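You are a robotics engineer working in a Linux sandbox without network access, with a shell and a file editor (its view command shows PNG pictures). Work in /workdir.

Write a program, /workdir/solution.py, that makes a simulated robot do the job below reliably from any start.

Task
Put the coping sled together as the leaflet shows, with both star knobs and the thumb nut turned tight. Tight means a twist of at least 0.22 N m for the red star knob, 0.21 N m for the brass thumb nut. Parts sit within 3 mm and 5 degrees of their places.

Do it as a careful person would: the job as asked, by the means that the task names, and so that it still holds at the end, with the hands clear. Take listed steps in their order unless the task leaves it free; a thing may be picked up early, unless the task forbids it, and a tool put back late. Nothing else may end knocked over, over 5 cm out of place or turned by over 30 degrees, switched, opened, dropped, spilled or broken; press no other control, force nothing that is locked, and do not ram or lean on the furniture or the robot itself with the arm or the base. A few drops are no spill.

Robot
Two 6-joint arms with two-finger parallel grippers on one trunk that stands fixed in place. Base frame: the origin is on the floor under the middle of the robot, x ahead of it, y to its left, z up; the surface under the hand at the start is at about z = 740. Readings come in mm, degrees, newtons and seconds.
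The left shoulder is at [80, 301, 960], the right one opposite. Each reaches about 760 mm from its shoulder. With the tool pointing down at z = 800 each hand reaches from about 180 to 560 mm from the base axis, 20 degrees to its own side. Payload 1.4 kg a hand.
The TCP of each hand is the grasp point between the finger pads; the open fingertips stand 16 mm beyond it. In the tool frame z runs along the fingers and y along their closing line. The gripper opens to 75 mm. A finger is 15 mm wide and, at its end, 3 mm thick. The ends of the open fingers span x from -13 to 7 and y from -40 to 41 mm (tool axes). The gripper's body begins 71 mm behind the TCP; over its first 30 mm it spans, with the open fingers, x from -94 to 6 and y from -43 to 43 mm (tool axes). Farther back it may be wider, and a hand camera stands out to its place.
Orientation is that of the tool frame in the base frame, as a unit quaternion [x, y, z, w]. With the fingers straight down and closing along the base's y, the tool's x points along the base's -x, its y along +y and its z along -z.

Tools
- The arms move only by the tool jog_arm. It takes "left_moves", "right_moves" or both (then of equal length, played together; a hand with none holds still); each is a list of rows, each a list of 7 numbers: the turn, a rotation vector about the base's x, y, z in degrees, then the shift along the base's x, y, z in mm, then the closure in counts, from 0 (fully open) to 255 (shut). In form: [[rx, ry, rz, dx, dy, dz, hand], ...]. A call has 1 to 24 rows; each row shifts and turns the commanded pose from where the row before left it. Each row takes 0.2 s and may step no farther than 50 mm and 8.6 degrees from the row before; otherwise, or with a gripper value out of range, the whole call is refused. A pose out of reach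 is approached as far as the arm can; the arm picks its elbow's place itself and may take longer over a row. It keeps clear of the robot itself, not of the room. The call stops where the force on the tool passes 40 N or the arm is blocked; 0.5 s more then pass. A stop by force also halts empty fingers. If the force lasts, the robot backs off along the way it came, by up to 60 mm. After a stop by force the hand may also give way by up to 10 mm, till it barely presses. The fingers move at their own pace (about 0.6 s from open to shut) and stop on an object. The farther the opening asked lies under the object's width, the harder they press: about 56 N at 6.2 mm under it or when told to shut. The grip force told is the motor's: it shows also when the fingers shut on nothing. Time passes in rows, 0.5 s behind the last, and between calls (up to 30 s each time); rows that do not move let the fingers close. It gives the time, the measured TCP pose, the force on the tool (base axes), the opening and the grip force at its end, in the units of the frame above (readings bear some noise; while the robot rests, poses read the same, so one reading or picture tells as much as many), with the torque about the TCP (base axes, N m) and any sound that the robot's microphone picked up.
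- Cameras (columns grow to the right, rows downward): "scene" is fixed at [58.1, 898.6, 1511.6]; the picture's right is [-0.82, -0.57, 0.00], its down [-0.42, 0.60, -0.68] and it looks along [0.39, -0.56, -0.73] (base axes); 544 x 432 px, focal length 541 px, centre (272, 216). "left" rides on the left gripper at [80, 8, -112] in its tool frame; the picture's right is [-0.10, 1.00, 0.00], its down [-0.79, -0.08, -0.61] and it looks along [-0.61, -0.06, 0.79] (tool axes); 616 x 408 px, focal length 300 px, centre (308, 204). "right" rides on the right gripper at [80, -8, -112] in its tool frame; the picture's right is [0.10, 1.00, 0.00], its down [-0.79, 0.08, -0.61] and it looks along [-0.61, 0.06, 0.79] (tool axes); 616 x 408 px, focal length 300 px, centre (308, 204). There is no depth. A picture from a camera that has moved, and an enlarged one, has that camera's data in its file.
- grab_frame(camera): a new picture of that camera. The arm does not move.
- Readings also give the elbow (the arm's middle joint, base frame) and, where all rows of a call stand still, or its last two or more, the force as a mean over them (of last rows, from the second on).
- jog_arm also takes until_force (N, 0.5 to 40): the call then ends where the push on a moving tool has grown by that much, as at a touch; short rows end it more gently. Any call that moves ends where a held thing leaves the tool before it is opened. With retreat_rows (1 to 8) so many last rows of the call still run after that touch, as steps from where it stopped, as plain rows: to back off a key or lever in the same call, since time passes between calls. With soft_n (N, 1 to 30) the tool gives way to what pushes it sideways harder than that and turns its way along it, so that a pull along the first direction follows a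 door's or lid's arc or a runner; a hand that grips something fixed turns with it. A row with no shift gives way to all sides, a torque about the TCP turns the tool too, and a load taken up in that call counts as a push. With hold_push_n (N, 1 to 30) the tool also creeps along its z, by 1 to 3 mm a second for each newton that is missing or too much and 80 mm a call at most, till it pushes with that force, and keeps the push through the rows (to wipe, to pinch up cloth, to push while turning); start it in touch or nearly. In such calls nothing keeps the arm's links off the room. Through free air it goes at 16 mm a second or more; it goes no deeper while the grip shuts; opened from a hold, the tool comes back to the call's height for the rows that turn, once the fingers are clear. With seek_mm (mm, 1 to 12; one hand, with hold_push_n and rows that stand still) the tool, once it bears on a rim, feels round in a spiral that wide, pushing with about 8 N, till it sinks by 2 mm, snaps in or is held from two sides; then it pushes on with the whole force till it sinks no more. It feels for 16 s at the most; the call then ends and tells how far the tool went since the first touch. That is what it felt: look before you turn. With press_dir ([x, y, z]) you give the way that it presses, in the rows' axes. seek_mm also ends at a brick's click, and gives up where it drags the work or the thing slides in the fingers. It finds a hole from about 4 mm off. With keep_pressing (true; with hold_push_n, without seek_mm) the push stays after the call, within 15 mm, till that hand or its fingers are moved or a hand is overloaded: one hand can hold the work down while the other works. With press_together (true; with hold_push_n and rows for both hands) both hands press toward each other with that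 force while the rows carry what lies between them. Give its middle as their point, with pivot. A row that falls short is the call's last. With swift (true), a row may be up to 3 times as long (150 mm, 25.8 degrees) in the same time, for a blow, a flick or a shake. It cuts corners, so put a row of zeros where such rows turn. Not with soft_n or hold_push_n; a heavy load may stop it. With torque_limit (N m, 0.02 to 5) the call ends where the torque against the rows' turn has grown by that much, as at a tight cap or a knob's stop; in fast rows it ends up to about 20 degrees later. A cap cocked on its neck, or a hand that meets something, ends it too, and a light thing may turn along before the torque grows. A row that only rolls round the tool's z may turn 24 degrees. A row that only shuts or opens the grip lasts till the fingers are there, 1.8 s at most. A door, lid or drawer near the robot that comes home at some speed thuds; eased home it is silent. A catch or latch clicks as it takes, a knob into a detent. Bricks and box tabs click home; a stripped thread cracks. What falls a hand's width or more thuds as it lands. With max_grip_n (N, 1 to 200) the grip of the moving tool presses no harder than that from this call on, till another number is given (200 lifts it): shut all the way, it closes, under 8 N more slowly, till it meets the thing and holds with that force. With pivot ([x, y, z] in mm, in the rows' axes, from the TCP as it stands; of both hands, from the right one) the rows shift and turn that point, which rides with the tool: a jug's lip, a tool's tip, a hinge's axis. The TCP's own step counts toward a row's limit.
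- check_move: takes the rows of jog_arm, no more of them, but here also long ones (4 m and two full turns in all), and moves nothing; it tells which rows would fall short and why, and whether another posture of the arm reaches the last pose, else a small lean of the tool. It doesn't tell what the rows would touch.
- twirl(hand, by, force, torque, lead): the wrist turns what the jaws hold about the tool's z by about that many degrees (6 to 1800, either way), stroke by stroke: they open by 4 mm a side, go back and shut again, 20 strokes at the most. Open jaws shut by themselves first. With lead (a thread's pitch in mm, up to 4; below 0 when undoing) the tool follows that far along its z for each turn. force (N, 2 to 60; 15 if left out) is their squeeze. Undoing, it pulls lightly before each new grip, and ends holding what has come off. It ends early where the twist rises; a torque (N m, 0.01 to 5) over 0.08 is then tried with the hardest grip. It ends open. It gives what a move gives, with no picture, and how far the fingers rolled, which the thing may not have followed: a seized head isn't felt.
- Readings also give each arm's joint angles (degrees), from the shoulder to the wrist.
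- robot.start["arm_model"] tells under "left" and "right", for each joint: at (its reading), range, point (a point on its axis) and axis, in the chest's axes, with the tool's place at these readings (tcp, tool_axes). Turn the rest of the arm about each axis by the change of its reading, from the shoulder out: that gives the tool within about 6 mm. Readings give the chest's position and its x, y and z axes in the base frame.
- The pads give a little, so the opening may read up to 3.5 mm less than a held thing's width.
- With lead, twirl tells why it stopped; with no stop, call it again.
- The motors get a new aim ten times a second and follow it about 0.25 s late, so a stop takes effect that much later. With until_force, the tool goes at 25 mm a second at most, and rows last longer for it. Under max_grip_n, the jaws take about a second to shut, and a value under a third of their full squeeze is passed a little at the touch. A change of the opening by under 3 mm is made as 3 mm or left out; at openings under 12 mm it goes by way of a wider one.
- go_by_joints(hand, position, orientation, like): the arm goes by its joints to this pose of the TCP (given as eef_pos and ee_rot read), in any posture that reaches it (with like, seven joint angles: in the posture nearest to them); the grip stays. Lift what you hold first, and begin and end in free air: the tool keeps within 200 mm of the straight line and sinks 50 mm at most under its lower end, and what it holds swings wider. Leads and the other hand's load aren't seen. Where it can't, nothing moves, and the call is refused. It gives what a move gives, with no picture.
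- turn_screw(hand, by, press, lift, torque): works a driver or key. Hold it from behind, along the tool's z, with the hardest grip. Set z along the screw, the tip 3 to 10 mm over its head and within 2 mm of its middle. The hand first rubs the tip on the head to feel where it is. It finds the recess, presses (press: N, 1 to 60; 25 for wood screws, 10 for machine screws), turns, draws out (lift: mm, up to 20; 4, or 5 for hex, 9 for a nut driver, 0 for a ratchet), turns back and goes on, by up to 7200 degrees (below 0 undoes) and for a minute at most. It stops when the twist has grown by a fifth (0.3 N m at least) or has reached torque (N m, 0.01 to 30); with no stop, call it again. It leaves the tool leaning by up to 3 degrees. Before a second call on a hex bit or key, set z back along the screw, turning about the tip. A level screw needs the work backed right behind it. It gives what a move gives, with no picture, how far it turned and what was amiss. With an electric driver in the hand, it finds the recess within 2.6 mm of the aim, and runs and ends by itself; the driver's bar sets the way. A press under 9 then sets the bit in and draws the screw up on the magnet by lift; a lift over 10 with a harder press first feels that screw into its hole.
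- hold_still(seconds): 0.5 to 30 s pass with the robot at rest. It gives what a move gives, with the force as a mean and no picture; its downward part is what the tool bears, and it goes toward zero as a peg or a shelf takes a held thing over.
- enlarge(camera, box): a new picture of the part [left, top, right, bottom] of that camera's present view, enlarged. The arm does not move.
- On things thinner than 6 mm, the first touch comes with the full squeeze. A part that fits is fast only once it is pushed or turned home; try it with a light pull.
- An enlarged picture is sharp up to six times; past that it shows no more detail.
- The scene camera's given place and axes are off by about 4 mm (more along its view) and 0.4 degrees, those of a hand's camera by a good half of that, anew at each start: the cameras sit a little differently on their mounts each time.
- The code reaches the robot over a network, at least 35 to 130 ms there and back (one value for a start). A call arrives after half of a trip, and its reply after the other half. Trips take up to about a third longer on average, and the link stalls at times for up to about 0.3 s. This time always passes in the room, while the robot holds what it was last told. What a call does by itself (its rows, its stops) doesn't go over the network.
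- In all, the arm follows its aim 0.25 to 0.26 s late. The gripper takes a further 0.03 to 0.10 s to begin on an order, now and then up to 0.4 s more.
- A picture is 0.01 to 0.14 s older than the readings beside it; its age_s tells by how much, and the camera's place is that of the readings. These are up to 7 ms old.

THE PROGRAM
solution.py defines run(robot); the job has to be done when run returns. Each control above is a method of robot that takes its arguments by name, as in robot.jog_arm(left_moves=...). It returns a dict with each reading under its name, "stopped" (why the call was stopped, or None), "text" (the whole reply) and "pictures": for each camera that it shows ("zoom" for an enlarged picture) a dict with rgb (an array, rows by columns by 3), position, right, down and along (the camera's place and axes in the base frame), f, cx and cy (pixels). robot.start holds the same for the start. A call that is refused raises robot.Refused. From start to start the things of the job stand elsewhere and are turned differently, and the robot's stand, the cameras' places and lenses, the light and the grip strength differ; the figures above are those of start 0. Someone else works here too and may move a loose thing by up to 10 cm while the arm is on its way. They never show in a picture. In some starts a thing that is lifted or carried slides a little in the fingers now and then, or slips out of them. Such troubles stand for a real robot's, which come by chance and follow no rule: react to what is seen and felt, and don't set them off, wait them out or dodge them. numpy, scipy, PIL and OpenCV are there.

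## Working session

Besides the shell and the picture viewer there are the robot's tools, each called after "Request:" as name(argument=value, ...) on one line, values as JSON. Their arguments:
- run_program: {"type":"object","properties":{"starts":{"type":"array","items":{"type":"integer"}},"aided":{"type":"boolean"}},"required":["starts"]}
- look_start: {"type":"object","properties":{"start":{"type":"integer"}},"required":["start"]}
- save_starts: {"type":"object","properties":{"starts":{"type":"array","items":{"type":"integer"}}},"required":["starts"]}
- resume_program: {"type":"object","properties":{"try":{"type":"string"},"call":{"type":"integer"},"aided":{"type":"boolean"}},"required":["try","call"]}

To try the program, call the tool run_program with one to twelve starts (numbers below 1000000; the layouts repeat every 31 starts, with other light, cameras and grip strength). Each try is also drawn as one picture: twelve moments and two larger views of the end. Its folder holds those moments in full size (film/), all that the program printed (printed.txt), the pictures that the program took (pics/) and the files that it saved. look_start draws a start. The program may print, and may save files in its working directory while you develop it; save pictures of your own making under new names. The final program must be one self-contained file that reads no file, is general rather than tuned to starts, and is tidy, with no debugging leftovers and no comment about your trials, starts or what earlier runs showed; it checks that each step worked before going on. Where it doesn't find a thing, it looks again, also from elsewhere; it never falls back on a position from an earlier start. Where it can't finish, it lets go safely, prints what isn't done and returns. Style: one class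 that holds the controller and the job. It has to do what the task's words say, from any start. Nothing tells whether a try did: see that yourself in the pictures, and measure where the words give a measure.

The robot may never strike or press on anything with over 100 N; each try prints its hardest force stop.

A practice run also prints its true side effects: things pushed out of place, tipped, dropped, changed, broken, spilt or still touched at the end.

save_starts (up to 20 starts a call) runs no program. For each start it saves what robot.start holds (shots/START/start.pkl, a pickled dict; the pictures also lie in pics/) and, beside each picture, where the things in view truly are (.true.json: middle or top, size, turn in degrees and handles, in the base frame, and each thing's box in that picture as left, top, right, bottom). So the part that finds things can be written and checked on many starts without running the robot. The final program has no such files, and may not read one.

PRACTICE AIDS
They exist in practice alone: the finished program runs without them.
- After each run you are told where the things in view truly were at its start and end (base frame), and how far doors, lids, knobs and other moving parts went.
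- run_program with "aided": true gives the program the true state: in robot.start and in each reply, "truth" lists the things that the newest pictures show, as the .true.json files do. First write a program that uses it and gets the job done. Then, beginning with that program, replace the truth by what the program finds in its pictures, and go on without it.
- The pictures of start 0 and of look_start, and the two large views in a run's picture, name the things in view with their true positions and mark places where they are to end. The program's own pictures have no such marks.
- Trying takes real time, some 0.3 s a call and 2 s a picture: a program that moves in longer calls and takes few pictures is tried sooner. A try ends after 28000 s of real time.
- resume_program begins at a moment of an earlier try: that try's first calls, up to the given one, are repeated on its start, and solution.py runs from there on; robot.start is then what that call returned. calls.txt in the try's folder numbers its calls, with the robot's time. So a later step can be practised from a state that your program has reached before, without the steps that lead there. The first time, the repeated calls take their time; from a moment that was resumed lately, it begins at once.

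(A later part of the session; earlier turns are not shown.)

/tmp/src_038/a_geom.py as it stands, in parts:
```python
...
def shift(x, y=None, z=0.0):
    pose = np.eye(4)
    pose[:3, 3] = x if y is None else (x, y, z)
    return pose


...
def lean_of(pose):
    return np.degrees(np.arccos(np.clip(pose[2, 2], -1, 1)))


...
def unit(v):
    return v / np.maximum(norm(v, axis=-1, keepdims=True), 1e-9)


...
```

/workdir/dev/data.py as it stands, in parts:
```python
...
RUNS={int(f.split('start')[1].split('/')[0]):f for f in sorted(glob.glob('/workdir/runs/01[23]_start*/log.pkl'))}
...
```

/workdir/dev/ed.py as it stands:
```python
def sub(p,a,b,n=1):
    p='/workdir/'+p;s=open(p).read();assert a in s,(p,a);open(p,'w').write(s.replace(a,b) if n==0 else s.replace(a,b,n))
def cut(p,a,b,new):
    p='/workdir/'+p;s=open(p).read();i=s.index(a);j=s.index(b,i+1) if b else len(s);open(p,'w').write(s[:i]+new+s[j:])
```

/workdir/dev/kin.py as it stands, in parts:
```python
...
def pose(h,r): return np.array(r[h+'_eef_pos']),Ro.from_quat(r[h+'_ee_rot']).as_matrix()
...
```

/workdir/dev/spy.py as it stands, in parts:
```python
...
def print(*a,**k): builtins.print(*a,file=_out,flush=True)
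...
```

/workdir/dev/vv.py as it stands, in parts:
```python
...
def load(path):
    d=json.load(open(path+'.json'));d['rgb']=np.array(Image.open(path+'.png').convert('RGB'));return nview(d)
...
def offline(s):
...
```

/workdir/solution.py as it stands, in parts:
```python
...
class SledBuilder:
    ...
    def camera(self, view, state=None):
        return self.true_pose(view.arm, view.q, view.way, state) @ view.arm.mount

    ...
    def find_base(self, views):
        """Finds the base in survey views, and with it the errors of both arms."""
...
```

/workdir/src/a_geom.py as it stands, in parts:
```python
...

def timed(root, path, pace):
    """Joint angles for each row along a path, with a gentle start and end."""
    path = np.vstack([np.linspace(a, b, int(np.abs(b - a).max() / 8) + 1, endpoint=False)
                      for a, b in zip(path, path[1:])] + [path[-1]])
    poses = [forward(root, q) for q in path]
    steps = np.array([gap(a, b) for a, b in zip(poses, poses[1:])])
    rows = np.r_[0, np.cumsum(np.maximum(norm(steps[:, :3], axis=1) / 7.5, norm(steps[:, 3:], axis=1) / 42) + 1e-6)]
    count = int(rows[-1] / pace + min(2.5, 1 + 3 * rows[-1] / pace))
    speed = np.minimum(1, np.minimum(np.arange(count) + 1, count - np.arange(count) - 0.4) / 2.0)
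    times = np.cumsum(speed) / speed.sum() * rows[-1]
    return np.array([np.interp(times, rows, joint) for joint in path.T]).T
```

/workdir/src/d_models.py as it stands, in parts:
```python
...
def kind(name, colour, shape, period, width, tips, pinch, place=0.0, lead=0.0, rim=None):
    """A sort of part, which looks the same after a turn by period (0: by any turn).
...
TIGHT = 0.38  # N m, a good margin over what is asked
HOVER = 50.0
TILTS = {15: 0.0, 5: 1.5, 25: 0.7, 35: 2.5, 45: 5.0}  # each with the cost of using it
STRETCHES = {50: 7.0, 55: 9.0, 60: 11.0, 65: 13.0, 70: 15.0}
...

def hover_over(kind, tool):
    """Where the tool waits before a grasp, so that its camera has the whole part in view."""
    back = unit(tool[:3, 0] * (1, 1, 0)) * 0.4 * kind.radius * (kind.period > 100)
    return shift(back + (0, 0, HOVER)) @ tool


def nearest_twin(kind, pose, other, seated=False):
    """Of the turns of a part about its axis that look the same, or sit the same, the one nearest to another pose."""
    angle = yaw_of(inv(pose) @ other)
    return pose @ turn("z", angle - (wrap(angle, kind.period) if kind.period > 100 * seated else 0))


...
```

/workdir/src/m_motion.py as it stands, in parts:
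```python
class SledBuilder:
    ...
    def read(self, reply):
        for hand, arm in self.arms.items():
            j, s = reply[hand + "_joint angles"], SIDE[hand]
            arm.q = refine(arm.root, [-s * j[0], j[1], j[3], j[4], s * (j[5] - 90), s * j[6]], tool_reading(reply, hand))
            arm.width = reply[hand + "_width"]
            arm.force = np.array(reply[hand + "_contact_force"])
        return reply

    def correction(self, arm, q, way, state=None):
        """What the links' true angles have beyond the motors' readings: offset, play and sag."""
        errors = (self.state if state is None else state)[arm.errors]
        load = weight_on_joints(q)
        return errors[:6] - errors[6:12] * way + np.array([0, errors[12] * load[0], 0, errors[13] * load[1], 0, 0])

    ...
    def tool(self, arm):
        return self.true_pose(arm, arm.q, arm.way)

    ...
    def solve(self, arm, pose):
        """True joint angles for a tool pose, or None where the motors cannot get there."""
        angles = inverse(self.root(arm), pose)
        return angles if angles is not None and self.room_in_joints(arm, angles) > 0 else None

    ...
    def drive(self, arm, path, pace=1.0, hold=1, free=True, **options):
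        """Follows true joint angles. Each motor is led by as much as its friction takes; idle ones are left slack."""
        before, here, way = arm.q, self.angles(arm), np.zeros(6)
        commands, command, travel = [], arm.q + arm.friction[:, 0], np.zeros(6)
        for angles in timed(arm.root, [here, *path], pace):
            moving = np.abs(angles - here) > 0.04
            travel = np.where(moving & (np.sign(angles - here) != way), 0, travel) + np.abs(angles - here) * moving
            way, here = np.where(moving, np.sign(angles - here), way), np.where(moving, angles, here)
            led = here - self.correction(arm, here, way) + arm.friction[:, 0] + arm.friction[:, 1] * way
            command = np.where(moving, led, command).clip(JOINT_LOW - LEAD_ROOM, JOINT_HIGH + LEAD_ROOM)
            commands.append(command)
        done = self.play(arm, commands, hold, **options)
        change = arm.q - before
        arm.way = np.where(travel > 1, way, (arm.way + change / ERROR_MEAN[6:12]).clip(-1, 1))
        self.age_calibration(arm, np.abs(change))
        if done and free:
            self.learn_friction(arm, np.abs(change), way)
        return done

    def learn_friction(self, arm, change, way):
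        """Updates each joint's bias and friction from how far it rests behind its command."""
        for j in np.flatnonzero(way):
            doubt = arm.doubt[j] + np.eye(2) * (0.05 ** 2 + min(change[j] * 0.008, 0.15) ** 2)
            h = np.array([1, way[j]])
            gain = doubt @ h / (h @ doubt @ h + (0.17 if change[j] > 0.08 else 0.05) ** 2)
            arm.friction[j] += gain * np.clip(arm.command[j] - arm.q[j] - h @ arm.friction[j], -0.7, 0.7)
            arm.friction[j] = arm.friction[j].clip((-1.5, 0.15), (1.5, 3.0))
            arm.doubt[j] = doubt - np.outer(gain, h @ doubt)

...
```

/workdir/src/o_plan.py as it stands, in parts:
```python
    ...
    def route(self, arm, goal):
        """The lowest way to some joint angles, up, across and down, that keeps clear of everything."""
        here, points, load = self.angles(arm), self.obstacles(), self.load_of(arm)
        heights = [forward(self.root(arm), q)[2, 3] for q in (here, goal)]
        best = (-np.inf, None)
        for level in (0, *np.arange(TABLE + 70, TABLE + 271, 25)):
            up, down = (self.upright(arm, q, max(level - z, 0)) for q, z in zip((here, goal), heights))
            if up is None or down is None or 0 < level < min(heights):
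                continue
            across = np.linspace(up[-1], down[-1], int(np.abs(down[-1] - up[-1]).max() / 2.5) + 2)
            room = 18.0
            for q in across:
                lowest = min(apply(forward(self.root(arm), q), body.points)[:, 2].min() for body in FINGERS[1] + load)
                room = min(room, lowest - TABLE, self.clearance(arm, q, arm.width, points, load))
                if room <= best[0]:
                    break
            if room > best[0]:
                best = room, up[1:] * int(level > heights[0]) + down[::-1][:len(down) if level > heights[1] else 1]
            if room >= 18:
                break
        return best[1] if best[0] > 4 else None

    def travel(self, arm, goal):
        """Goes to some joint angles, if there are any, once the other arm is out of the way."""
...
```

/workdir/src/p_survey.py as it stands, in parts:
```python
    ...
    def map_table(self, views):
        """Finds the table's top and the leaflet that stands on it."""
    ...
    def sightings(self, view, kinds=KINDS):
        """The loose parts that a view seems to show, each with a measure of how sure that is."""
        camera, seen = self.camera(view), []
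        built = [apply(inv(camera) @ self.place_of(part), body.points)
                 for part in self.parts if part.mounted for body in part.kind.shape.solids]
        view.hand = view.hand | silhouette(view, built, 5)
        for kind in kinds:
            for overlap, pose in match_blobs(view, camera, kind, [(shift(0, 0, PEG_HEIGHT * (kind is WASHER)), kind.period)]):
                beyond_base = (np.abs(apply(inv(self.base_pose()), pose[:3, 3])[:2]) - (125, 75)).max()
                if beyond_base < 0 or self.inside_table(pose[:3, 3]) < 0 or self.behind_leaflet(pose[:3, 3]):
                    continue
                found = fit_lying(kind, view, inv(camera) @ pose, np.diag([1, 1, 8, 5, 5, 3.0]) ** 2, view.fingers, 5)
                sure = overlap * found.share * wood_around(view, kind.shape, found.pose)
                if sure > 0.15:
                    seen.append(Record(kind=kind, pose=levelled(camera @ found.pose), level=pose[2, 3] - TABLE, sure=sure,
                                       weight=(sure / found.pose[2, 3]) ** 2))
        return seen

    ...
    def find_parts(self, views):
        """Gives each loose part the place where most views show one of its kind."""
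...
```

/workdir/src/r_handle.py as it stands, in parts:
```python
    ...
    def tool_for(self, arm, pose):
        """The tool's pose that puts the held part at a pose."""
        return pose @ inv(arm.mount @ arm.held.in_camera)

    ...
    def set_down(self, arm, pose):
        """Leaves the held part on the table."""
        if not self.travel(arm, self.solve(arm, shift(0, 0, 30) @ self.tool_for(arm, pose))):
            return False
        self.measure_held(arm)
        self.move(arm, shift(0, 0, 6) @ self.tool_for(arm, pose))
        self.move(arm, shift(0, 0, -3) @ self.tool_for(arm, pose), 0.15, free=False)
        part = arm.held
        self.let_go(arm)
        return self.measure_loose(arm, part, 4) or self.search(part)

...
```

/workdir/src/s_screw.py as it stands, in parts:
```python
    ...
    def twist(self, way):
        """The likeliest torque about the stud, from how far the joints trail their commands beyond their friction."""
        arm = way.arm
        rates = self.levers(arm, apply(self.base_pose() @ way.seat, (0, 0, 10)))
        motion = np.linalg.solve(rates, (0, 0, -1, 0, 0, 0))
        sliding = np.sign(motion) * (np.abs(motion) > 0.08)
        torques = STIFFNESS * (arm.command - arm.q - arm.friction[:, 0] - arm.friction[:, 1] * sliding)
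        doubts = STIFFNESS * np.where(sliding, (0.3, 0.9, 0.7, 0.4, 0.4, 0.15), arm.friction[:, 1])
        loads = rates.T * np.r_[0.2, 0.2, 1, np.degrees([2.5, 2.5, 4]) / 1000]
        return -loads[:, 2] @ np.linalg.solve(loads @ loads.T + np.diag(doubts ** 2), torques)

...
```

```bash
cd /workdir; cat > /tmp/a.py <<'E'
import pickle,numpy as np
np.set_printoptions(precision=2,suppress=True,linewidth=200)
for s in (2,9,5,7):
    D=pickle.load(open(f'runs/040_start{s}/fr.pkl','rb'));print(s)
    for i in range(0,len(D),4):
        B=np.array([d[0] for d in D[i:i+4]]);Q=np.array([d[1] for d in D[i:i+4]]);C=np.array([d[2] for d in D[i:i+4]]);W=np.sign(Q-B)*(abs(Q-B)>.5);L=C-Q
        up=np.array([L[W[:,j]>0,j].mean() if (W[:,j]>0).any() else np.nan for j in range(6)]);dn=np.array([L[W[:,j]<0,j].mean() if (W[:,j]<0).any() else np.nan for j in range(6)])
        print(D[i][3:],Q.mean(0)[1:4].round(),'fric',(up-dn)/2,'bias',(up+dn)/2)
E
python3 /tmp/a.py
```

```text
2
(270, 0) [ 11. 108.  61.] fric [0.27 1.07 0.96 1.38 1.03 0.6 ] bias [ 0.01 -0.18 -0.23 -0.08 -0.02  0.04]
(380, 15) [22. 98. 45.] fric [0.41 1.39 1.1  1.27 1.09 0.54] bias [-0.03 -0.11 -0.48  0.04  0.02  0.11]
(500, 15) [52. 49. 64.] fric [0.34 1.6  0.99 1.1  1.18 0.66] bias [ 0.03  0.12 -0.94  0.29  0.07  0.02]
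(580, 30) [59. 39. 51.] fric [0.23 1.94 0.96 1.36 1.22 0.64] bias [ 0.01  0.49 -1.82  0.96 -0.03 -0.09]
(660, 50) [62. 43. 24.] fric [0.33 1.64 1.67 1.08 1.1  0.6 ] bias [ 0.07  0.14 -0.8   0.42 -0.02  0.12]
(700, 65) [62. 52.  1.] fric [0.26 2.   1.14 1.39 1.11 0.61] bias [ 0.14 -0.03 -0.87  0.28 -0.15 -0.02]
(560, 25) [60. 35. 59.] fric [0.25 2.23 0.02 1.68 1.22 0.67] bias [ 0.05  0.01 -0.91  0.66  0.17 -0.03]
(420, 45) [ 10. 124.   0.] fric [0.28 1.26 1.19 1.47 1.22 0.55] bias [ 0.07 -0.1  -0.49  0.13 -0.03 -0.04]
9
(270, 0) [ 11. 108.  61.] fric [0.12 1.3  0.79 1.15 0.91 0.8 ] bias [ 0.   -0.16 -0.05 -0.14  0.03 -0.07]
(380, 15) [22. 98. 45.] fric [0.45 1.52 1.05 1.18 0.75 0.67] bias [-0.11 -0.22 -0.21 -0.08  0.05  0.18]
(500, 15) [53. 48. 64.] fric [0.33 2.4  0.75 1.63 0.87 0.85] bias [ 0.07 -0.47  0.14  0.04 -0.12 -0.13]
(580, 30) [60. 37. 52.] fric [0.4  1.64 1.12 1.05 0.89 0.75] bias [ 0.05 -0.15  0.03 -0.03 -0.08  0.12]
(660, 50) [62. 43. 25.] fric [0.33 2.07 0.26 1.4  1.06 0.79] bias [ 0.07 -0.4   0.25 -0.31 -0.14  0.11]
(700, 65) [62. 51.  1.] fric [0.34 2.08 1.05 1.48 0.9  0.88] bias [ 0.05 -0.4   0.12 -0.11 -0.04 -0.09]
(560, 25) [61. 34. 60.] fric [0.36 2.71 0.28 1.95 0.91 0.7 ] bias [ 0.04 -1.26  1.92 -1.3  -0.06  0.03]
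(420, 45) [ 10. 125.  -0.] fric [0.31 1.33 1.16 1.58 1.03 0.75] bias [-0.06 -0.02 -0.17 -0.34  0.02  0.03]
5
(270, 0) [ 11. 108.  61.] fric [0.52 1.31 1.06 1.08 1.17 0.54] bias [-0.04 -0.24 -0.15 -0.02  0.02  0.13]
(380, 15) [22. 98. 45.] fric [0.57 1.4  0.87 0.91 1.15 0.66] bias [ 0.09 -0.15 -0.06 -0.09 -0.06 -0.11]
(500, 15) [52. 49. 64.] fric [0.44 2.01 0.62 0.75 1.22 0.57] bias [ 0.03 -0.1  -0.54  0.46 -0.07 -0.05]
(580, 30) [59. 38. 52.] fric [0.45 1.81 1.43 0.98 1.21 0.61] bias [ 0.07  0.37 -0.96  0.39 -0.09 -0.15]
(660, 50) [62. 43. 24.] fric [0.35 2.16 1.03 0.97 1.26 0.76] bias [ 0.06 -0.17 -0.65  0.25 -0.07 -0.07]
(700, 65) [62. 51.  1.] fric [0.44 2.04 0.89 1.26 1.19 0.62] bias [ 0.07  0.   -0.83  0.23 -0.15 -0.01]
(560, 25) [60. 34. 59.] fric [0.44 2.02 1.09 1.05 1.18 0.61] bias [ 0.1   0.4  -0.47  0.48 -0.18 -0.17]
(420, 45) [ 10. 124.   0.] fric [0.43 1.31 1.11 1.29 1.3  0.83] bias [ 0.06 -0.06 -0.48  0.08  0.04 -0.07]
7
(270, 0) [ 11. 108.  61.] fric [0.38 1.41 1.2  1.29 1.07 0.67] bias [-0.11 -0.15 -0.18  0.04  0.05 -0.01]
(380, 15) [22. 98. 45.] fric [0.41 1.6  1.15 1.21 1.17 0.57] bias [ 0.03 -0.34 -0.09 -0.11  0.06  0.06]
(500, 15) [52. 48. 64.] fric [0.32 1.9  0.5  1.03 1.22 0.72] bias [-0.04 -0.31 -0.41  0.05 -0.01 -0.07]
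(580, 30) [59. 38. 52.] fric [0.36 1.98 0.96 1.35 1.08 0.64] bias [ 0.02  0.1  -0.69  0.36 -0.04 -0.07]
(660, 50) [62. 43. 24.] fric [0.35 2.12 0.36 1.25 1.16 0.61] bias [-0.03 -0.17 -0.53  0.16  0.03 -0.12]
(700, 65) [62. 51.  1.] fric [0.25 1.69 0.93 0.67 0.93 0.44] bias [ 0.05  0.39 -0.06  0.61  0.4   0.37]
(560, 25) [61. 35. 60.] fric [0.4  1.2  0.45 0.65 1.11 0.71] bias [ 0.06 -0.2  -0.31  0.25  0.03 -0.08]
(420, 45) [ 10. 125.  -0.] fric [0.35 1.44 1.36 1.18 1.28 0.69] bias [-0.08 -0.18 -0.35  0.12  0.17  0.13]
```

```bash
cd /workdir; cat > /tmp/e.py <<'E'
from ed import *
sub('src/a_geom.py','def timed(','''def friction_scale(q):
    """The shoulder's friction grows with its load."""
    return np.array([1, 0.66 + 0.58 * np.sin(np.radians(q[1])), 1, 1, 1, 1])


def timed(''')
sub('src/m_motion.py','''            led = here - self.correction(arm, here, way) + arm.friction[:, 0] + arm.friction[:, 1] * way
''','''            led = here - self.correction(arm, here, way) + self.trail(arm, here, way)
''')
sub('src/m_motion.py','''    def learn_friction(''','''    @staticmethod
    def trail(arm, q, way):
        """How far the joints stay behind their commands when they slide that way."""
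        return arm.friction[:, 0] + arm.friction[:, 1] * friction_scale(q) * way

    def learn_friction(''')
sub('src/m_motion.py','h = np.array([1, way[j]])','h = np.array([1, way[j] * friction_scale(arm.q)[j]])')
sub('src/s_screw.py','(arm.command - arm.q - arm.friction[:, 0] - arm.friction[:, 1] * sliding)','(arm.command - arm.q - self.trail(arm, arm.q, sliding))')
cut('src/d_models.py','def hover_over','def nearest_twin','''def hover_over(kind, tool):
    """Where the tool waits before a grasp, so that its camera has the whole part in view."""
    slant = max(180 - lean_of(tool) - 28, 0)
    back = unit(tool[:3, 0] * (1, 1, 0)) * max(0.4 * kind.radius * (kind.period > 100), slant)
    return shift(back + (0, 0, HOVER - 0.4 * slant)) @ tool


''')
sub('src/o_plan.py','room = 18.0','room = ROOM')
sub('src/o_plan.py','room >= 18','room >= ROOM')
sub('src/d_models.py','HOVER = 50.0\n','HOVER, ROOM = 50.0, 24.0\n')
sub('src/p_survey.py','''                if beyond_base < 0 or''','''                steep = unit(camera[:3, 3] - pose[:3, 3])[2] > 0.3
                if not steep or beyond_base < 0 or''')
sub('src/r_handle.py','''        if not self.travel(arm, self.solve(arm, shift(0, 0, 30) @ self.tool_for(arm, pose))):''','''        if not self.travel(arm, self.solve(arm, shift(0, 0, 35) @ self.tool_for(arm, pose))):''')
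E
dev/py /tmp/e.py; python3 dev/build.py dev/spy.py dev/ck.py dev/trace.py dev/t21.py && python3 -c "exec(open('solution.py').read())" && echo built; cat > /tmp/a.py <<'E'
from vv import *
for s in sorted(RUNS):
    S,V,T=offline(s);S.base=S.find_base(V);S.map_table(V);S.find_parts(V)
    print(s,[p.kind.name for p in S.parts if p.pose is None],end=' ',flush=True)
E
dev/py /tmp/a.py
```

```text
built
0 [] 1 [] 2 [] 3 [] 5 ['chip guard'] 6 [] 8 [] 9 [] 10 [] 11 [] 13 [] 15 [] 
```

```bash
cd /workdir; wc -l src/*.py solution.py; python3 -m py_compile solution.py && echo ok; tail -40 solution.py
```

```text
   192 src/a_geom.py
   128 src/b_shape.py
   299 src/c_vis.py
   200 src/d_models.py
   160 src/m_motion.py
   125 src/n_sight.py
    81 src/o_plan.py
   116 src/p_survey.py
   116 src/q_grasp.py
   299 src/r_handle.py
    94 src/s_screw.py
    90 src/t_arrange.py
    76 src/u_job.py
  2122 solution.py
  4098 total
ok
def _st(S,r,way,h,y,p):
    m='%s h %.1f from %.0f to %.0f w %.1f: %s'%(r,h,y,S.hand_yaw(way),way.arm.width,' '.join(_tw));_tw.clear();return m
_wrap('stroke',_st)
_wrap('screw_down',lambda S,r,*a:r)
_wrap('take',lambda S,r,*a:r)
_wrap('thread_on',lambda S,r,*a:r)
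_mount=SledBuilder.mount
def mount(S,kind,seat):
    save_ck(S,kind.name.split()[-1]);r=_mount(S,kind,seat);print('[%d %.0fs] mount %s %s'%(S.robot.n,S.robot.clock,kind.name,r));return r
SledBuilder.mount=mount
def _w(w): return '%s %s t%d%s c%.1f%s'%(w.part.kind.name.split()[-1],w.hand[0],w.tilt,'k%d'%w.skew if w.skew else '',w.cost,'' if w.seated else ' relay')
_carry=SledBuilder.carry
def carry(S,way,*a):
    print('[%d %.0fs] choose %s'%(S.robot.n,S.robot.clock,_w(way)))
    print('True [',way.part.pose[:3,3].round(),round(yaw_of(way.part.pose)),'h',way.heading,'to',way.target[:3,3].round(),round(yaw_of(way.target)))
    return _carry(S,way,*a)
SledBuilder.carry=carry
_wrap('choose',lambda S,r,k,s:None if r else 'NONE '+k.name)
_wrap('search',lambda S,r,p:'%s %s'%(p.kind.name,r and p.pose[:3,3].round()))
_wrap('search_base',lambda S,r:'%s %s'%(r,S.state[:3].round(1)))
_wrap('review',lambda S,r,*a:str(r))
_wrap('put_by',lambda S,r,*a:'')
_wrap('set_down',lambda S,r,*a:None if r else 'False')
_wrap('slide_base',lambda S,r,g:'%s %s wanted %s %.0f'%(r,S.state[:3].round(1),g[:2,3].round(),yaw_of(g)))
def _ps(S,r):
    save_ck(S,'slide');return '%s %d parts'%(gap(S.base_pose(),r.goal)[2:5].round(),len(r.parts))
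_wrap('plan_slide',_ps)
_wrap('look_round',lambda S,r,*a:'%s %s %s'%(r,S.state[:3].round(),' '.join(p.kind.name for p in S.parts if p.pose is None)))
_wrap('route',lambda S,r,*a:None if r else 'None')


def run(robot):
    if 'CK' in globals():
        S=resumed(robot);S.read(S.robot.hold_still(seconds=.5))
        for arm in S.arms.values(): S.take_over(arm)
        for kind,seat in STEPS[sum(p.mounted for p in S.parts):]:
            if not S.mount(kind,seat): say('not done',kind.name);return
    else:
        S=SledBuilder(Spy(robot));S.build()
    say('mounted',sum(p.mounted for p in S.parts),{k:round(_time.time()-v if k=='t0' else v) for k,v in TIMES.items()},'cpu',round(_time.process_time()))
```

Request:
run_program(starts=[2,9,13,10])

```text
start 2: the program ran to its end; ended at 1567 s after 1048 calls; force stops 0; side effects: none; picture: runs/041_start2/film.png
truly, at the start (base frame, mm): green sled base middle [582.0, 43.0, 787.0], turned -79.0 degrees; cherry fence block middle [668.0, 374.0, 749.0], turned -47.0 degrees; black spacer middle [419.0, -274.0, 747.0], turned -130.0 degrees; thick steel washer middle [450.0, -156.0, 759.0], turned -89.0 degrees; cherry fence block middle [379.0, 93.0, 749.0], turned 166.0 degrees; black spacer middle [446.0, -43.0, 747.0], turned 153.0 degrees; thick steel washer middle [451.0, -216.0, 759.0], turned -89.0 degrees; blue clamp bar middle [500.0, 464.0, 745.0], turned -134.0 degrees; walnut grip middle [518.0, -156.0, 775.0], turned -171.0 degrees; orange chip guard middle [482.0, 274.0, 761.0], turned -15.0 degrees; red star knob middle [676.0, -292.0, 752.0], turned -139.0 degrees; red star knob middle [379.0, -165.0, 752.0], turned 162.0 degrees; brass thumb nut middle [634.0, -140.0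, 748.0], turned -100.0 degrees; peg board middle [450.0, -186.0, 751.0], turned -89.0 degrees
truly, at the end (base frame, mm): green sled base middle [456.0, 158.0, 787.0], turned -108.0 degrees; cherry fence block middle [445.0, 162.0, 761.0], turned -108.0 degrees; black spacer middle [445.0, 162.0, 777.0], turned -130.0 degrees; thick steel washer middle [474.0, 252.0, 796.0], turned -154.0 degrees; cherry fence block middle [474.0, 252.0, 761.0], turned -109.0 degrees; black spacer middle [474.0, 252.0, 777.0], turned -179.0 degrees; thick steel washer middle [445.0, 161.0, 796.0], turned -71.0 degrees; blue clamp bar middle [459.0, 207.0, 789.0], turned 72.0 degrees; walnut grip middle [413.0, 90.0, 787.0], turned -129.0 degrees; orange chip guard middle [514.0, 139.0, 773.0], turned -108.0 degrees; red star knob middle [445.0, 162.0, 811.0], turned -146.0 degrees; red star knob middle [474.0, 252.0, 811.0], turned 102.0 degrees; brass thumb nut middle [413.0, 90.0, 830.0], turned -72.0 degrees; peg board middle [449.0, -182.0, 751.0], turned -89.0 degrees
truly, parts that move: third cupboard door turns from 0 (shut) to 105 (open) degrees: 0 at the start, 0 to 0 on the way, 0 at the end
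mounted 12 {'t0': 2807, 'go_by_joints': 11, 'jog_arm': 2368, 'grab_frame': 148, 'enlarge': 156} cpu 114

start 9: the program ran to its end; ended at 446 s after 217 calls; force stops 0; side effects: none; picture: runs/041_start9/film.png
truly, at the start (base frame, mm): green sled base middle [552.0, 105.0, 787.0], turned -84.0 degrees; cherry fence block middle [540.0, 328.0, 749.0], turned 59.0 degrees; black spacer middle [483.0, -260.0, 747.0], turned -96.0 degrees; thick steel washer middle [503.0, -92.0, 759.0], turned -55.0 degrees; cherry fence block middle [432.0, -5.0, 749.0], turned 179.0 degrees; black spacer middle [397.0, -130.0, 747.0], turned -47.0 degrees; thick steel washer middle [538.0, -141.0, 759.0], turned -55.0 degrees; blue clamp bar middle [503.0, 498.0, 745.0], turned 58.0 degrees; walnut grip middle [777.0, -162.0, 775.0], turned -140.0 degrees; orange chip guard middle [412.0, 213.0, 761.0], turned -107.0 degrees; red star knob middle [371.0, -42.0, 752.0], turned -79.0 degrees; red star knob middle [713.0, -235.0, 752.0], turned 77.0 degrees; brass thumb nut middle [427.0, -234.0, 748.0], turned -132.0 degrees
truly, at the end (base frame, mm): green sled base middle [565.0, 101.0, 787.0], turned -89.0 degrees; cherry fence block middle [540.0, 328.0, 749.0], turned 59.0 degrees; black spacer middle [483.0, -260.0, 747.0], turned -96.0 degrees; thick steel washer middle [503.0, -92.0, 759.0], turned -55.0 degrees; cherry fence block middle [447.0, -377.0, 749.0], turned 90.0 degrees; black spacer middle [397.0, -130.0, 747.0], turned -47.0 degrees; thick steel washer middle [538.0, -141.0, 759.0], turned -55.0 degrees; blue clamp bar middle [503.0, 498.0, 745.0], turned 58.0 degrees; walnut grip middle [777.0, -162.0, 775.0], turned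 -140.0 degrees; orange chip guard middle [453.0, 204.0, 752.0], turned -105.0 degrees; red star knob middle [371.0, -42.0, 752.0], turned -79.0 degrees; red star knob middle [713.0, -235.0, 752.0], turned 77.0 degrees; brass thumb nut middle [427.0, -234.0, 748.0], turned -132.0 degrees; peg board middle [521.0, -116.0, 751.0], turned -55.0 degrees; red rosette middle [315.0, -860.0, 753.0], turned 180.0 degrees
mounted 0 {'t0': 516, 'go_by_joints': 1, 'jog_arm': 282, 'grab_frame': 72, 'enlarge': 23} cpu 122

start 13: the program ran to its end; ended at 1593 s after 1051 calls; force stops 0; side effects: none; picture: runs/041_start13/film.png
truly, at the start (base frame, mm): green sled base middle [508.0, 41.0, 787.0], turned -88.0 degrees; cherry fence block middle [545.0, 237.0, 749.0], turned -80.0 degrees; black spacer middle [622.0, 87.0, 747.0], turned 161.0 degrees; thick steel washer middle [508.0, -207.0, 759.0], turned -95.0 degrees; cherry fence block middle [708.0, 370.0, 749.0], turned 148.0 degrees; thick steel washer middle [503.0, -267.0, 759.0], turned -95.0 degrees; blue clamp bar middle [474.0, 439.0, 745.0], turned -46.0 degrees; walnut grip middle [470.0, -140.0, 775.0], turned 169.0 degrees; orange chip guard middle [390.0, 233.0, 761.0], turned -84.0 degrees; red star knob middle [617.0, -247.0, 752.0], turned 167.0 degrees; red star knob middle [648.0, -328.0, 752.0], turned 111.0 degrees; brass thumb nut middle [601.0, -178.0, 748.0], turned 175.0 degrees; peg board middle [505.0, -237.0, 751.0], turned -95.0 degrees
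truly, at the end (base frame, mm): green sled base middle [434.0, 44.0, 787.0], turned -97.0 degrees; cherry fence block middle [433.0, 140.0, 761.0], turned -97.0 degrees; thick steel washer middle [421.0, 46.0, 796.0], turned -86.0 degrees; cherry fence block middle [422.0, 46.0, 761.0], turned 83.0 degrees; black spacer middle [422.0, 46.0, 777.0], turned 76.0 degrees; thick steel washer middle [433.0, 140.0, 796.0], turned 135.0 degrees; blue clamp bar middle [427.0, 93.0, 789.0], turned -97.0 degrees; walnut grip middle [404.0, -31.0, 787.0], turned -142.0 degrees; orange chip guard middle [494.0, 36.0, 773.0], turned -97.0 degrees; red star knob middle [433.0, 140.0, 811.0], turned 55.0 degrees; red star knob middle [422.0, 46.0, 811.0], turned 140.0 degrees; brass thumb nut middle [404.0, -31.0, 830.0], turned 126.0 degrees; peg board middle [504.0, -238.0, 751.0], turned -94.0 degrees
truly, parts that move: third cupboard door turns from 0 (shut) to 105 (open) degrees: 0 at the start, 0 to 0 on the way, 0 at the end
mounted 12 {'t0': 2854, 'go_by_joints': 10, 'jog_arm': 2405, 'grab_frame': 154, 'enlarge': 164} cpu 115

start 10: the program ran to its end; ended at 1598 s after 1098 calls; force stops 0; side effects: none; picture: runs/041_start10/film.png
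truly, at the start (base frame, mm): green sled base middle [487.0, -39.0, 787.0], turned -95.0 degrees; cherry fence block middle [314.0, 161.0, 749.0], turned 17.0 degrees; black spacer middle [370.0, -96.0, 747.0], turned 67.0 degrees; thick steel washer middle [422.0, -267.0, 759.0], turned -95.0 degrees; cherry fence block middle [436.0, 197.0, 749.0], turned -172.0 degrees; black spacer middle [311.0, -451.0, 747.0], turned 159.0 degrees; thick steel washer middle [417.0, -327.0, 759.0], turned -95.0 degrees; blue clamp bar middle [344.0, 365.0, 745.0], turned -46.0 degrees; walnut grip middle [301.0, -215.0, 775.0], turned 65.0 degrees; orange chip guard middle [510.0, 240.0, 761.0], turned -97.0 degrees; red star knob middle [358.0, 43.0, 752.0], turned 86.0 degrees; red star knob middle [495.0, -464.0, 752.0], turned -98.0 degrees; brass thumb nut middle [521.0, -212.0, 748.0], turned 18.0 degrees; peg board middle [419.0, -297.0, 751.0], turned -95.0 degrees
truly, at the end (base frame, mm): green sled base middle [485.0, -37.0, 787.0], turned -103.0 degrees; cherry fence block middle [473.0, -34.0, 761.0], turned 77.0 degrees; black spacer middle [494.0, 58.0, 777.0], turned 129.0 degrees; thick steel washer middle [494.0, 58.0, 796.0], turned -39.0 degrees; cherry fence block middle [495.0, 58.0, 761.0], turned -103.0 degrees; black spacer middle [473.0, -35.0, 777.0], turned -72.0 degrees; thick steel washer middle [473.0, -34.0, 796.0], turned -21.0 degrees; blue clamp bar middle [483.0, 11.0, 789.0], turned -103.0 degrees; walnut grip middle [448.0, -109.0, 787.0], turned 14.0 degrees; orange chip guard middle [545.0, -51.0, 773.0], turned -103.0 degrees; red star knob middle [495.0, 58.0, 811.0], turned 5.0 degrees; red star knob middle [473.0, -34.0,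 811.0], turned -68.0 degrees; brass thumb nut middle [448.0, -108.0, 830.0], turned -43.0 degrees; peg board middle [420.0, -296.0, 751.0], turned -93.0 degrees
truly, parts that move: third cupboard door turns from 0 (shut) to 105 (open) degrees: 0 at the start, 0 to 0 on the way, 0 at the end
mounted 12 {'t0': 2786, 'go_by_joints': 12, 'jog_arm': 2274, 'grab_frame': 160, 'enlarge': 182} cpu 147
```

```bash
cd /workdir; python3 dev/sm.py 041 2>&1 | cut -c1-220 | awk '/start9/,0' | head -80
```

```text
== 041_start9 <36 look_round True [559. 105. 276.] > <36 plan_slide [  0. -80.  60.] 2 parts>
36 42s block r t15 c8.2 relay | <56 plan_slide [  0. -80.  60.] 1 parts>
56 82s guard l t15 c8.7 relay | L69:0.01/0.08 [0.6, 1.3, 0.3] H72:0.04/0.14F [2.5, -1.1, -2.4] take74:F <74 plan_slide [  0. -80.  60.] 1 parts>
74 139s guard l t15 c9.4 relay | L78:0.48/0.18 [-2.2, -0.3, -0.5] <80 search chip guard [435. 207. 741.]> take80:F <80 plan_slide [  0. -80.  60.] 1 parts>
80 158s guard l t15 c10.1 relay | L83:0.44/0.41 [0.2, -2.7, -1.2] L85:0.06/0.14 [-0.4, 0.3, -0.0] H87:0.06/0.14F [-0.4, 0.3, -0.0] take89:F <89 plan_slide [  0. -80.  60.] 1 parts>
89 177s guard r t35 c14.2 relay | L93:0.39/0.21 [-1.7, 1.5, 0.4] <98 search chip guard [431. 207. 739.]> take98:F <98 plan_slide [  0. -80.  60.] 1 parts>
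98 203s guard l t15k15 c13.2 relay | L101:0.25/0.47 [0.7, 1.7, -0.5] L103:0.05/0.18 [-0.3, 0.1, -1.7] H105:0.05/0.18F [-0.3, 0.1, -1.7] take107:F <107 plan_slide [  0. -80.  60.] 1 parts>
107 223s guard l t15 c14.0 relay | L110:0.08/0.15 [3.4, 0.6, -2.4] <112 search chip guard [452. 211. 754.]> take112:F <112 plan_slide [  0. -80.  60.] 1 parts>
112 236s guard l t15 c9.5 relay | L115:0.35/0.37 [-18.2, -1.8, 1.3] <117 search chip guard [452. 211. 754.]> take117:F <117 plan_slide [  0. -80.  60.] 1 parts>
117 250s guard l t25 c11.3 relay | L120:0.41/0.40 [9.4, -4.1, -0.5] L122:0.14/0.30 [-0.2, 0.1, -0.3] H124:0.14/0.30F [-0.2, 0.1, -0.3] take126:F <126 plan_slide [  0. -80.  60.] 1 parts>
126 270s guard r t45 c20.0 relay | L130:0.19/0.47 [0.8, -1.7, 0.3] <135 search chip guard [450. 205. 739.]> take135:F
135 298s NONE chip guard | <176 look_round True [555. 103. 274.] >
176 369s NONE chip guard | <217 look_round True [555. 102. 274.] >
217 446s NONE chip guard | mount217:F {Not done: chip guard} {mounted 0 {'t0': 516, 'go_by_joints': 1, 'jog_arm': 282, 'grab_frame': 72, 'enlarge': 23} }
```

View /workdir/runs/041_start9/film.png

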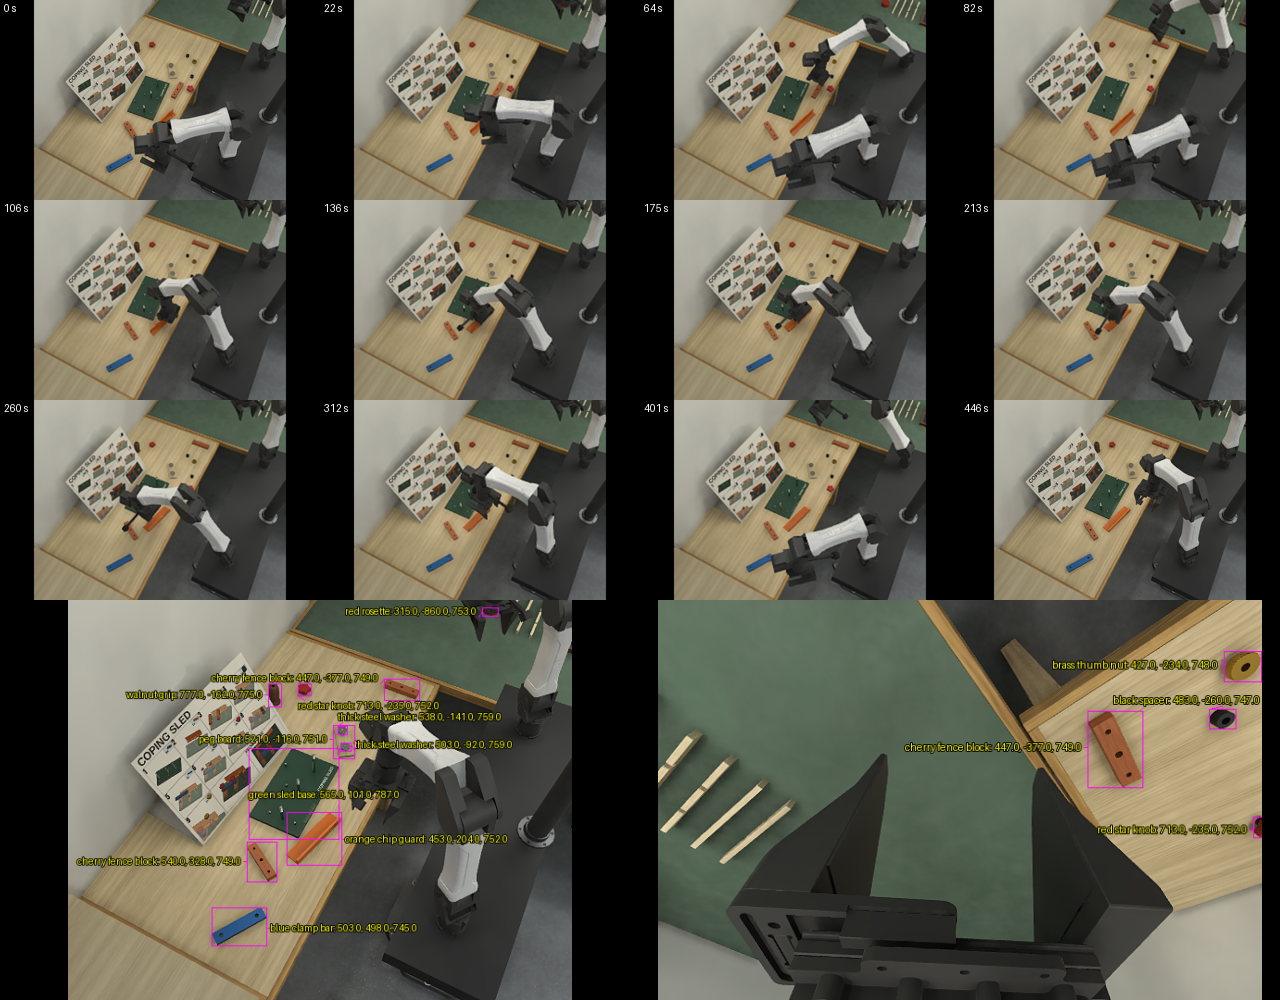

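```bash
cd /workdir; sed -n 1,110p runs/041_start9/log.txt | cut -c1-240
```

```text
[36 42s] look_round True [559. 105. 276.] 
[36 42s] plan_slide [  0. -80.  60.] 2 parts
[36 42s] choose block r t15 c8.2 relay
True [ [437.  -6. 741.] 90 h 0 to [ 450. -380.  740.] 0
[39 64s] measure_loose sh 1.00/1.00 n 120 d [-0.1 -0.2  0.  -1.4  0.   1.9]
[41 67s] measure_loose sh 1.00/1.00 n 120 d [-0.1 -0.3  0.1 -1.6 -0.2  2. ]
[44 70s] measure_held True w 25.0 sh 1.00/1.00 n 77 d [-0.  -0.3 -0.3 -0.3  0.6 -0.2]
[49 72s] measure_held True w 25.0 sh 1.00/0.99 n 95 d [ 0.1 -0.1 -0.   0.1  0.  -0.1]
[49 72s] take True
[51 76s] measure_held True w 25.0 sh 1.00/1.00 n 77 d [-0.  0. -0. -0. -0. -0.]
[56 82s] measure_loose sh 1.00/1.00 n 105 d [-0.1 -0.4 -0.2 -2.2 -2.7  2.5]
[56 82s] plan_slide [  0. -80.  60.] 1 parts
[56 82s] choose guard l t15 c8.7 relay
True [ [417. 221. 737.] 73 h 0 to [410. 500. 740.] 90
[60 92s] measure_loose sh 0.99/1.00 n 132 d [ 0.4  0.3 -0.2  5.4  7.8  1.5]
[69 134s] measure_loose sh 0.01/0.08 n 1 d [ 0.2  0.1 -0.9  0.6  1.3  0.3]
[72 137s] measure_held False w 5.1 sh 0.04/0.14 n 2 d [-2.3 -2.2  0.1  2.5 -1.1 -2.4]
[74 139s] take False
[74 139s] plan_slide [  0. -80.  60.] 1 parts
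[74 139s] choose guard l t15 c9.4 relay
True [ [419. 213. 742.] -107 h 180 to [410. 440. 740.] -90
[78 151s] measure_loose sh 0.48/0.18 n 68 d [-0.1  0.   0.  -2.2 -0.3 -0.5]
[80 158s] search chip guard [435. 207. 741.]
[80 158s] take False
[80 158s] plan_slide [  0. -80.  60.] 1 parts
[80 158s] choose guard l t15 c10.1 relay
True [ [435. 207. 741.] -107 h 0 to [410. 500. 740.] 90
[83 166s] measure_loose sh 0.44/0.41 n 77 d [ 0.3  0.3  0.3  0.2 -2.7 -1.2]
[85 171s] measure_loose sh 0.06/0.14 n 7 d [-0.  -0.1  0.4 -0.4  0.3 -0. ]
[87 174s] measure_held False w 0.0 sh 0.06/0.14 n 7 d [-0.  -0.1  0.4 -0.4  0.3 -0. ]
[89 177s] take False
[89 177s] plan_slide [  0. -80.  60.] 1 parts
[89 177s] choose guard r t35 c14.2 relay
True [ [431. 207. 739.] -106 h 180 to [ 510. -200.  740.] 135
[93 192s] measure_loose sh 0.39/0.21 n 62 d [ 0.1  0.2 -0.2 -1.7  1.5  0.4]
[98 203s] search chip guard [431. 207. 739.]
[98 203s] take False
[98 203s] plan_slide [  0. -80.  60.] 1 parts
[98 203s] choose guard l t15k15 c13.2 relay
True [ [431. 207. 739.] -106 h 0 to [410. 500. 740.] 90
[101 213s] measure_loose sh 0.25/0.47 n 27 d [-1.1  0.  -1.2  0.7  1.7 -0.5]
[103 217s] measure_loose sh 0.05/0.18 n 4 d [-0.4 -0.3 -0.2 -0.3  0.1 -1.7]
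[105 220s] measure_held False w 0.0 sh 0.05/0.18 n 4 d [-0.4 -0.3 -0.2 -0.3  0.1 -1.7]
[107 223s] take False
[107 223s] plan_slide [  0. -80.  60.] 1 parts
[107 223s] choose guard l t15 c14.0 relay
True [ [451. 202. 744.] -91 h 0 to [410. 500. 740.] 90
[110 229s] measure_loose sh 0.08/0.15 n 7 d [-0.1 -0.4  0.5  3.4  0.6 -2.4]
[112 236s] search chip guard [452. 211. 754.]
[112 236s] take False
[112 236s] plan_slide [  0. -80.  60.] 1 parts
[112 236s] choose guard l t15 c9.5 relay
True [ [452. 211. 754.] -105 h 180 to [410. 440. 740.] -90
[115 244s] measure_loose sh 0.35/0.37 n 45 d [  0.5  -0.3   0.2 -18.2  -1.8   1.3]
[117 250s] search chip guard [452. 211. 754.]
[117 250s] take False
[117 250s] plan_slide [  0. -80.  60.] 1 parts
[117 250s] choose guard l t25 c11.3 relay
True [ [452. 211. 754.] -105 h 0 to [410. 500. 740.] 90
[120 260s] measure_loose sh 0.41/0.40 n 68 d [-0.3  0.1  0.6  9.4 -4.1 -0.5]
[122 264s] measure_loose sh 0.14/0.30 n 16 d [ 0.1  0.  -0.1 -0.2  0.1 -0.3]
[124 268s] measure_held False w 0.0 sh 0.14/0.30 n 16 d [ 0.1  0.  -0.1 -0.2  0.1 -0.3]
[126 270s] take False
[126 270s] plan_slide [  0. -80.  60.] 1 parts
[126 270s] choose guard r t45 c20.0 relay
True [ [450. 205. 739.] -104 h 180 to [ 510. -200.  740.] 135
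[130 286s] measure_loose sh 0.19/0.47 n 29 d [ 0.   0.2 -0.1  0.8 -1.7  0.3]
[135 298s] search chip guard [450. 205. 739.]
[135 298s] take False
[135 298s] choose NONE chip guard
[176 369s] look_round True [555. 103. 274.] 
[176 369s] choose NONE chip guard
[217 446s] look_round True [555. 102. 274.] 
[217 446s] choose NONE chip guard
[217 446s] mount chip guard False
Not done: chip guard
mounted 0 {'t0': 516, 'go_by_joints': 1, 'jog_arm': 282, 'grab_frame': 72, 'enlarge': 23} cpu 122
```

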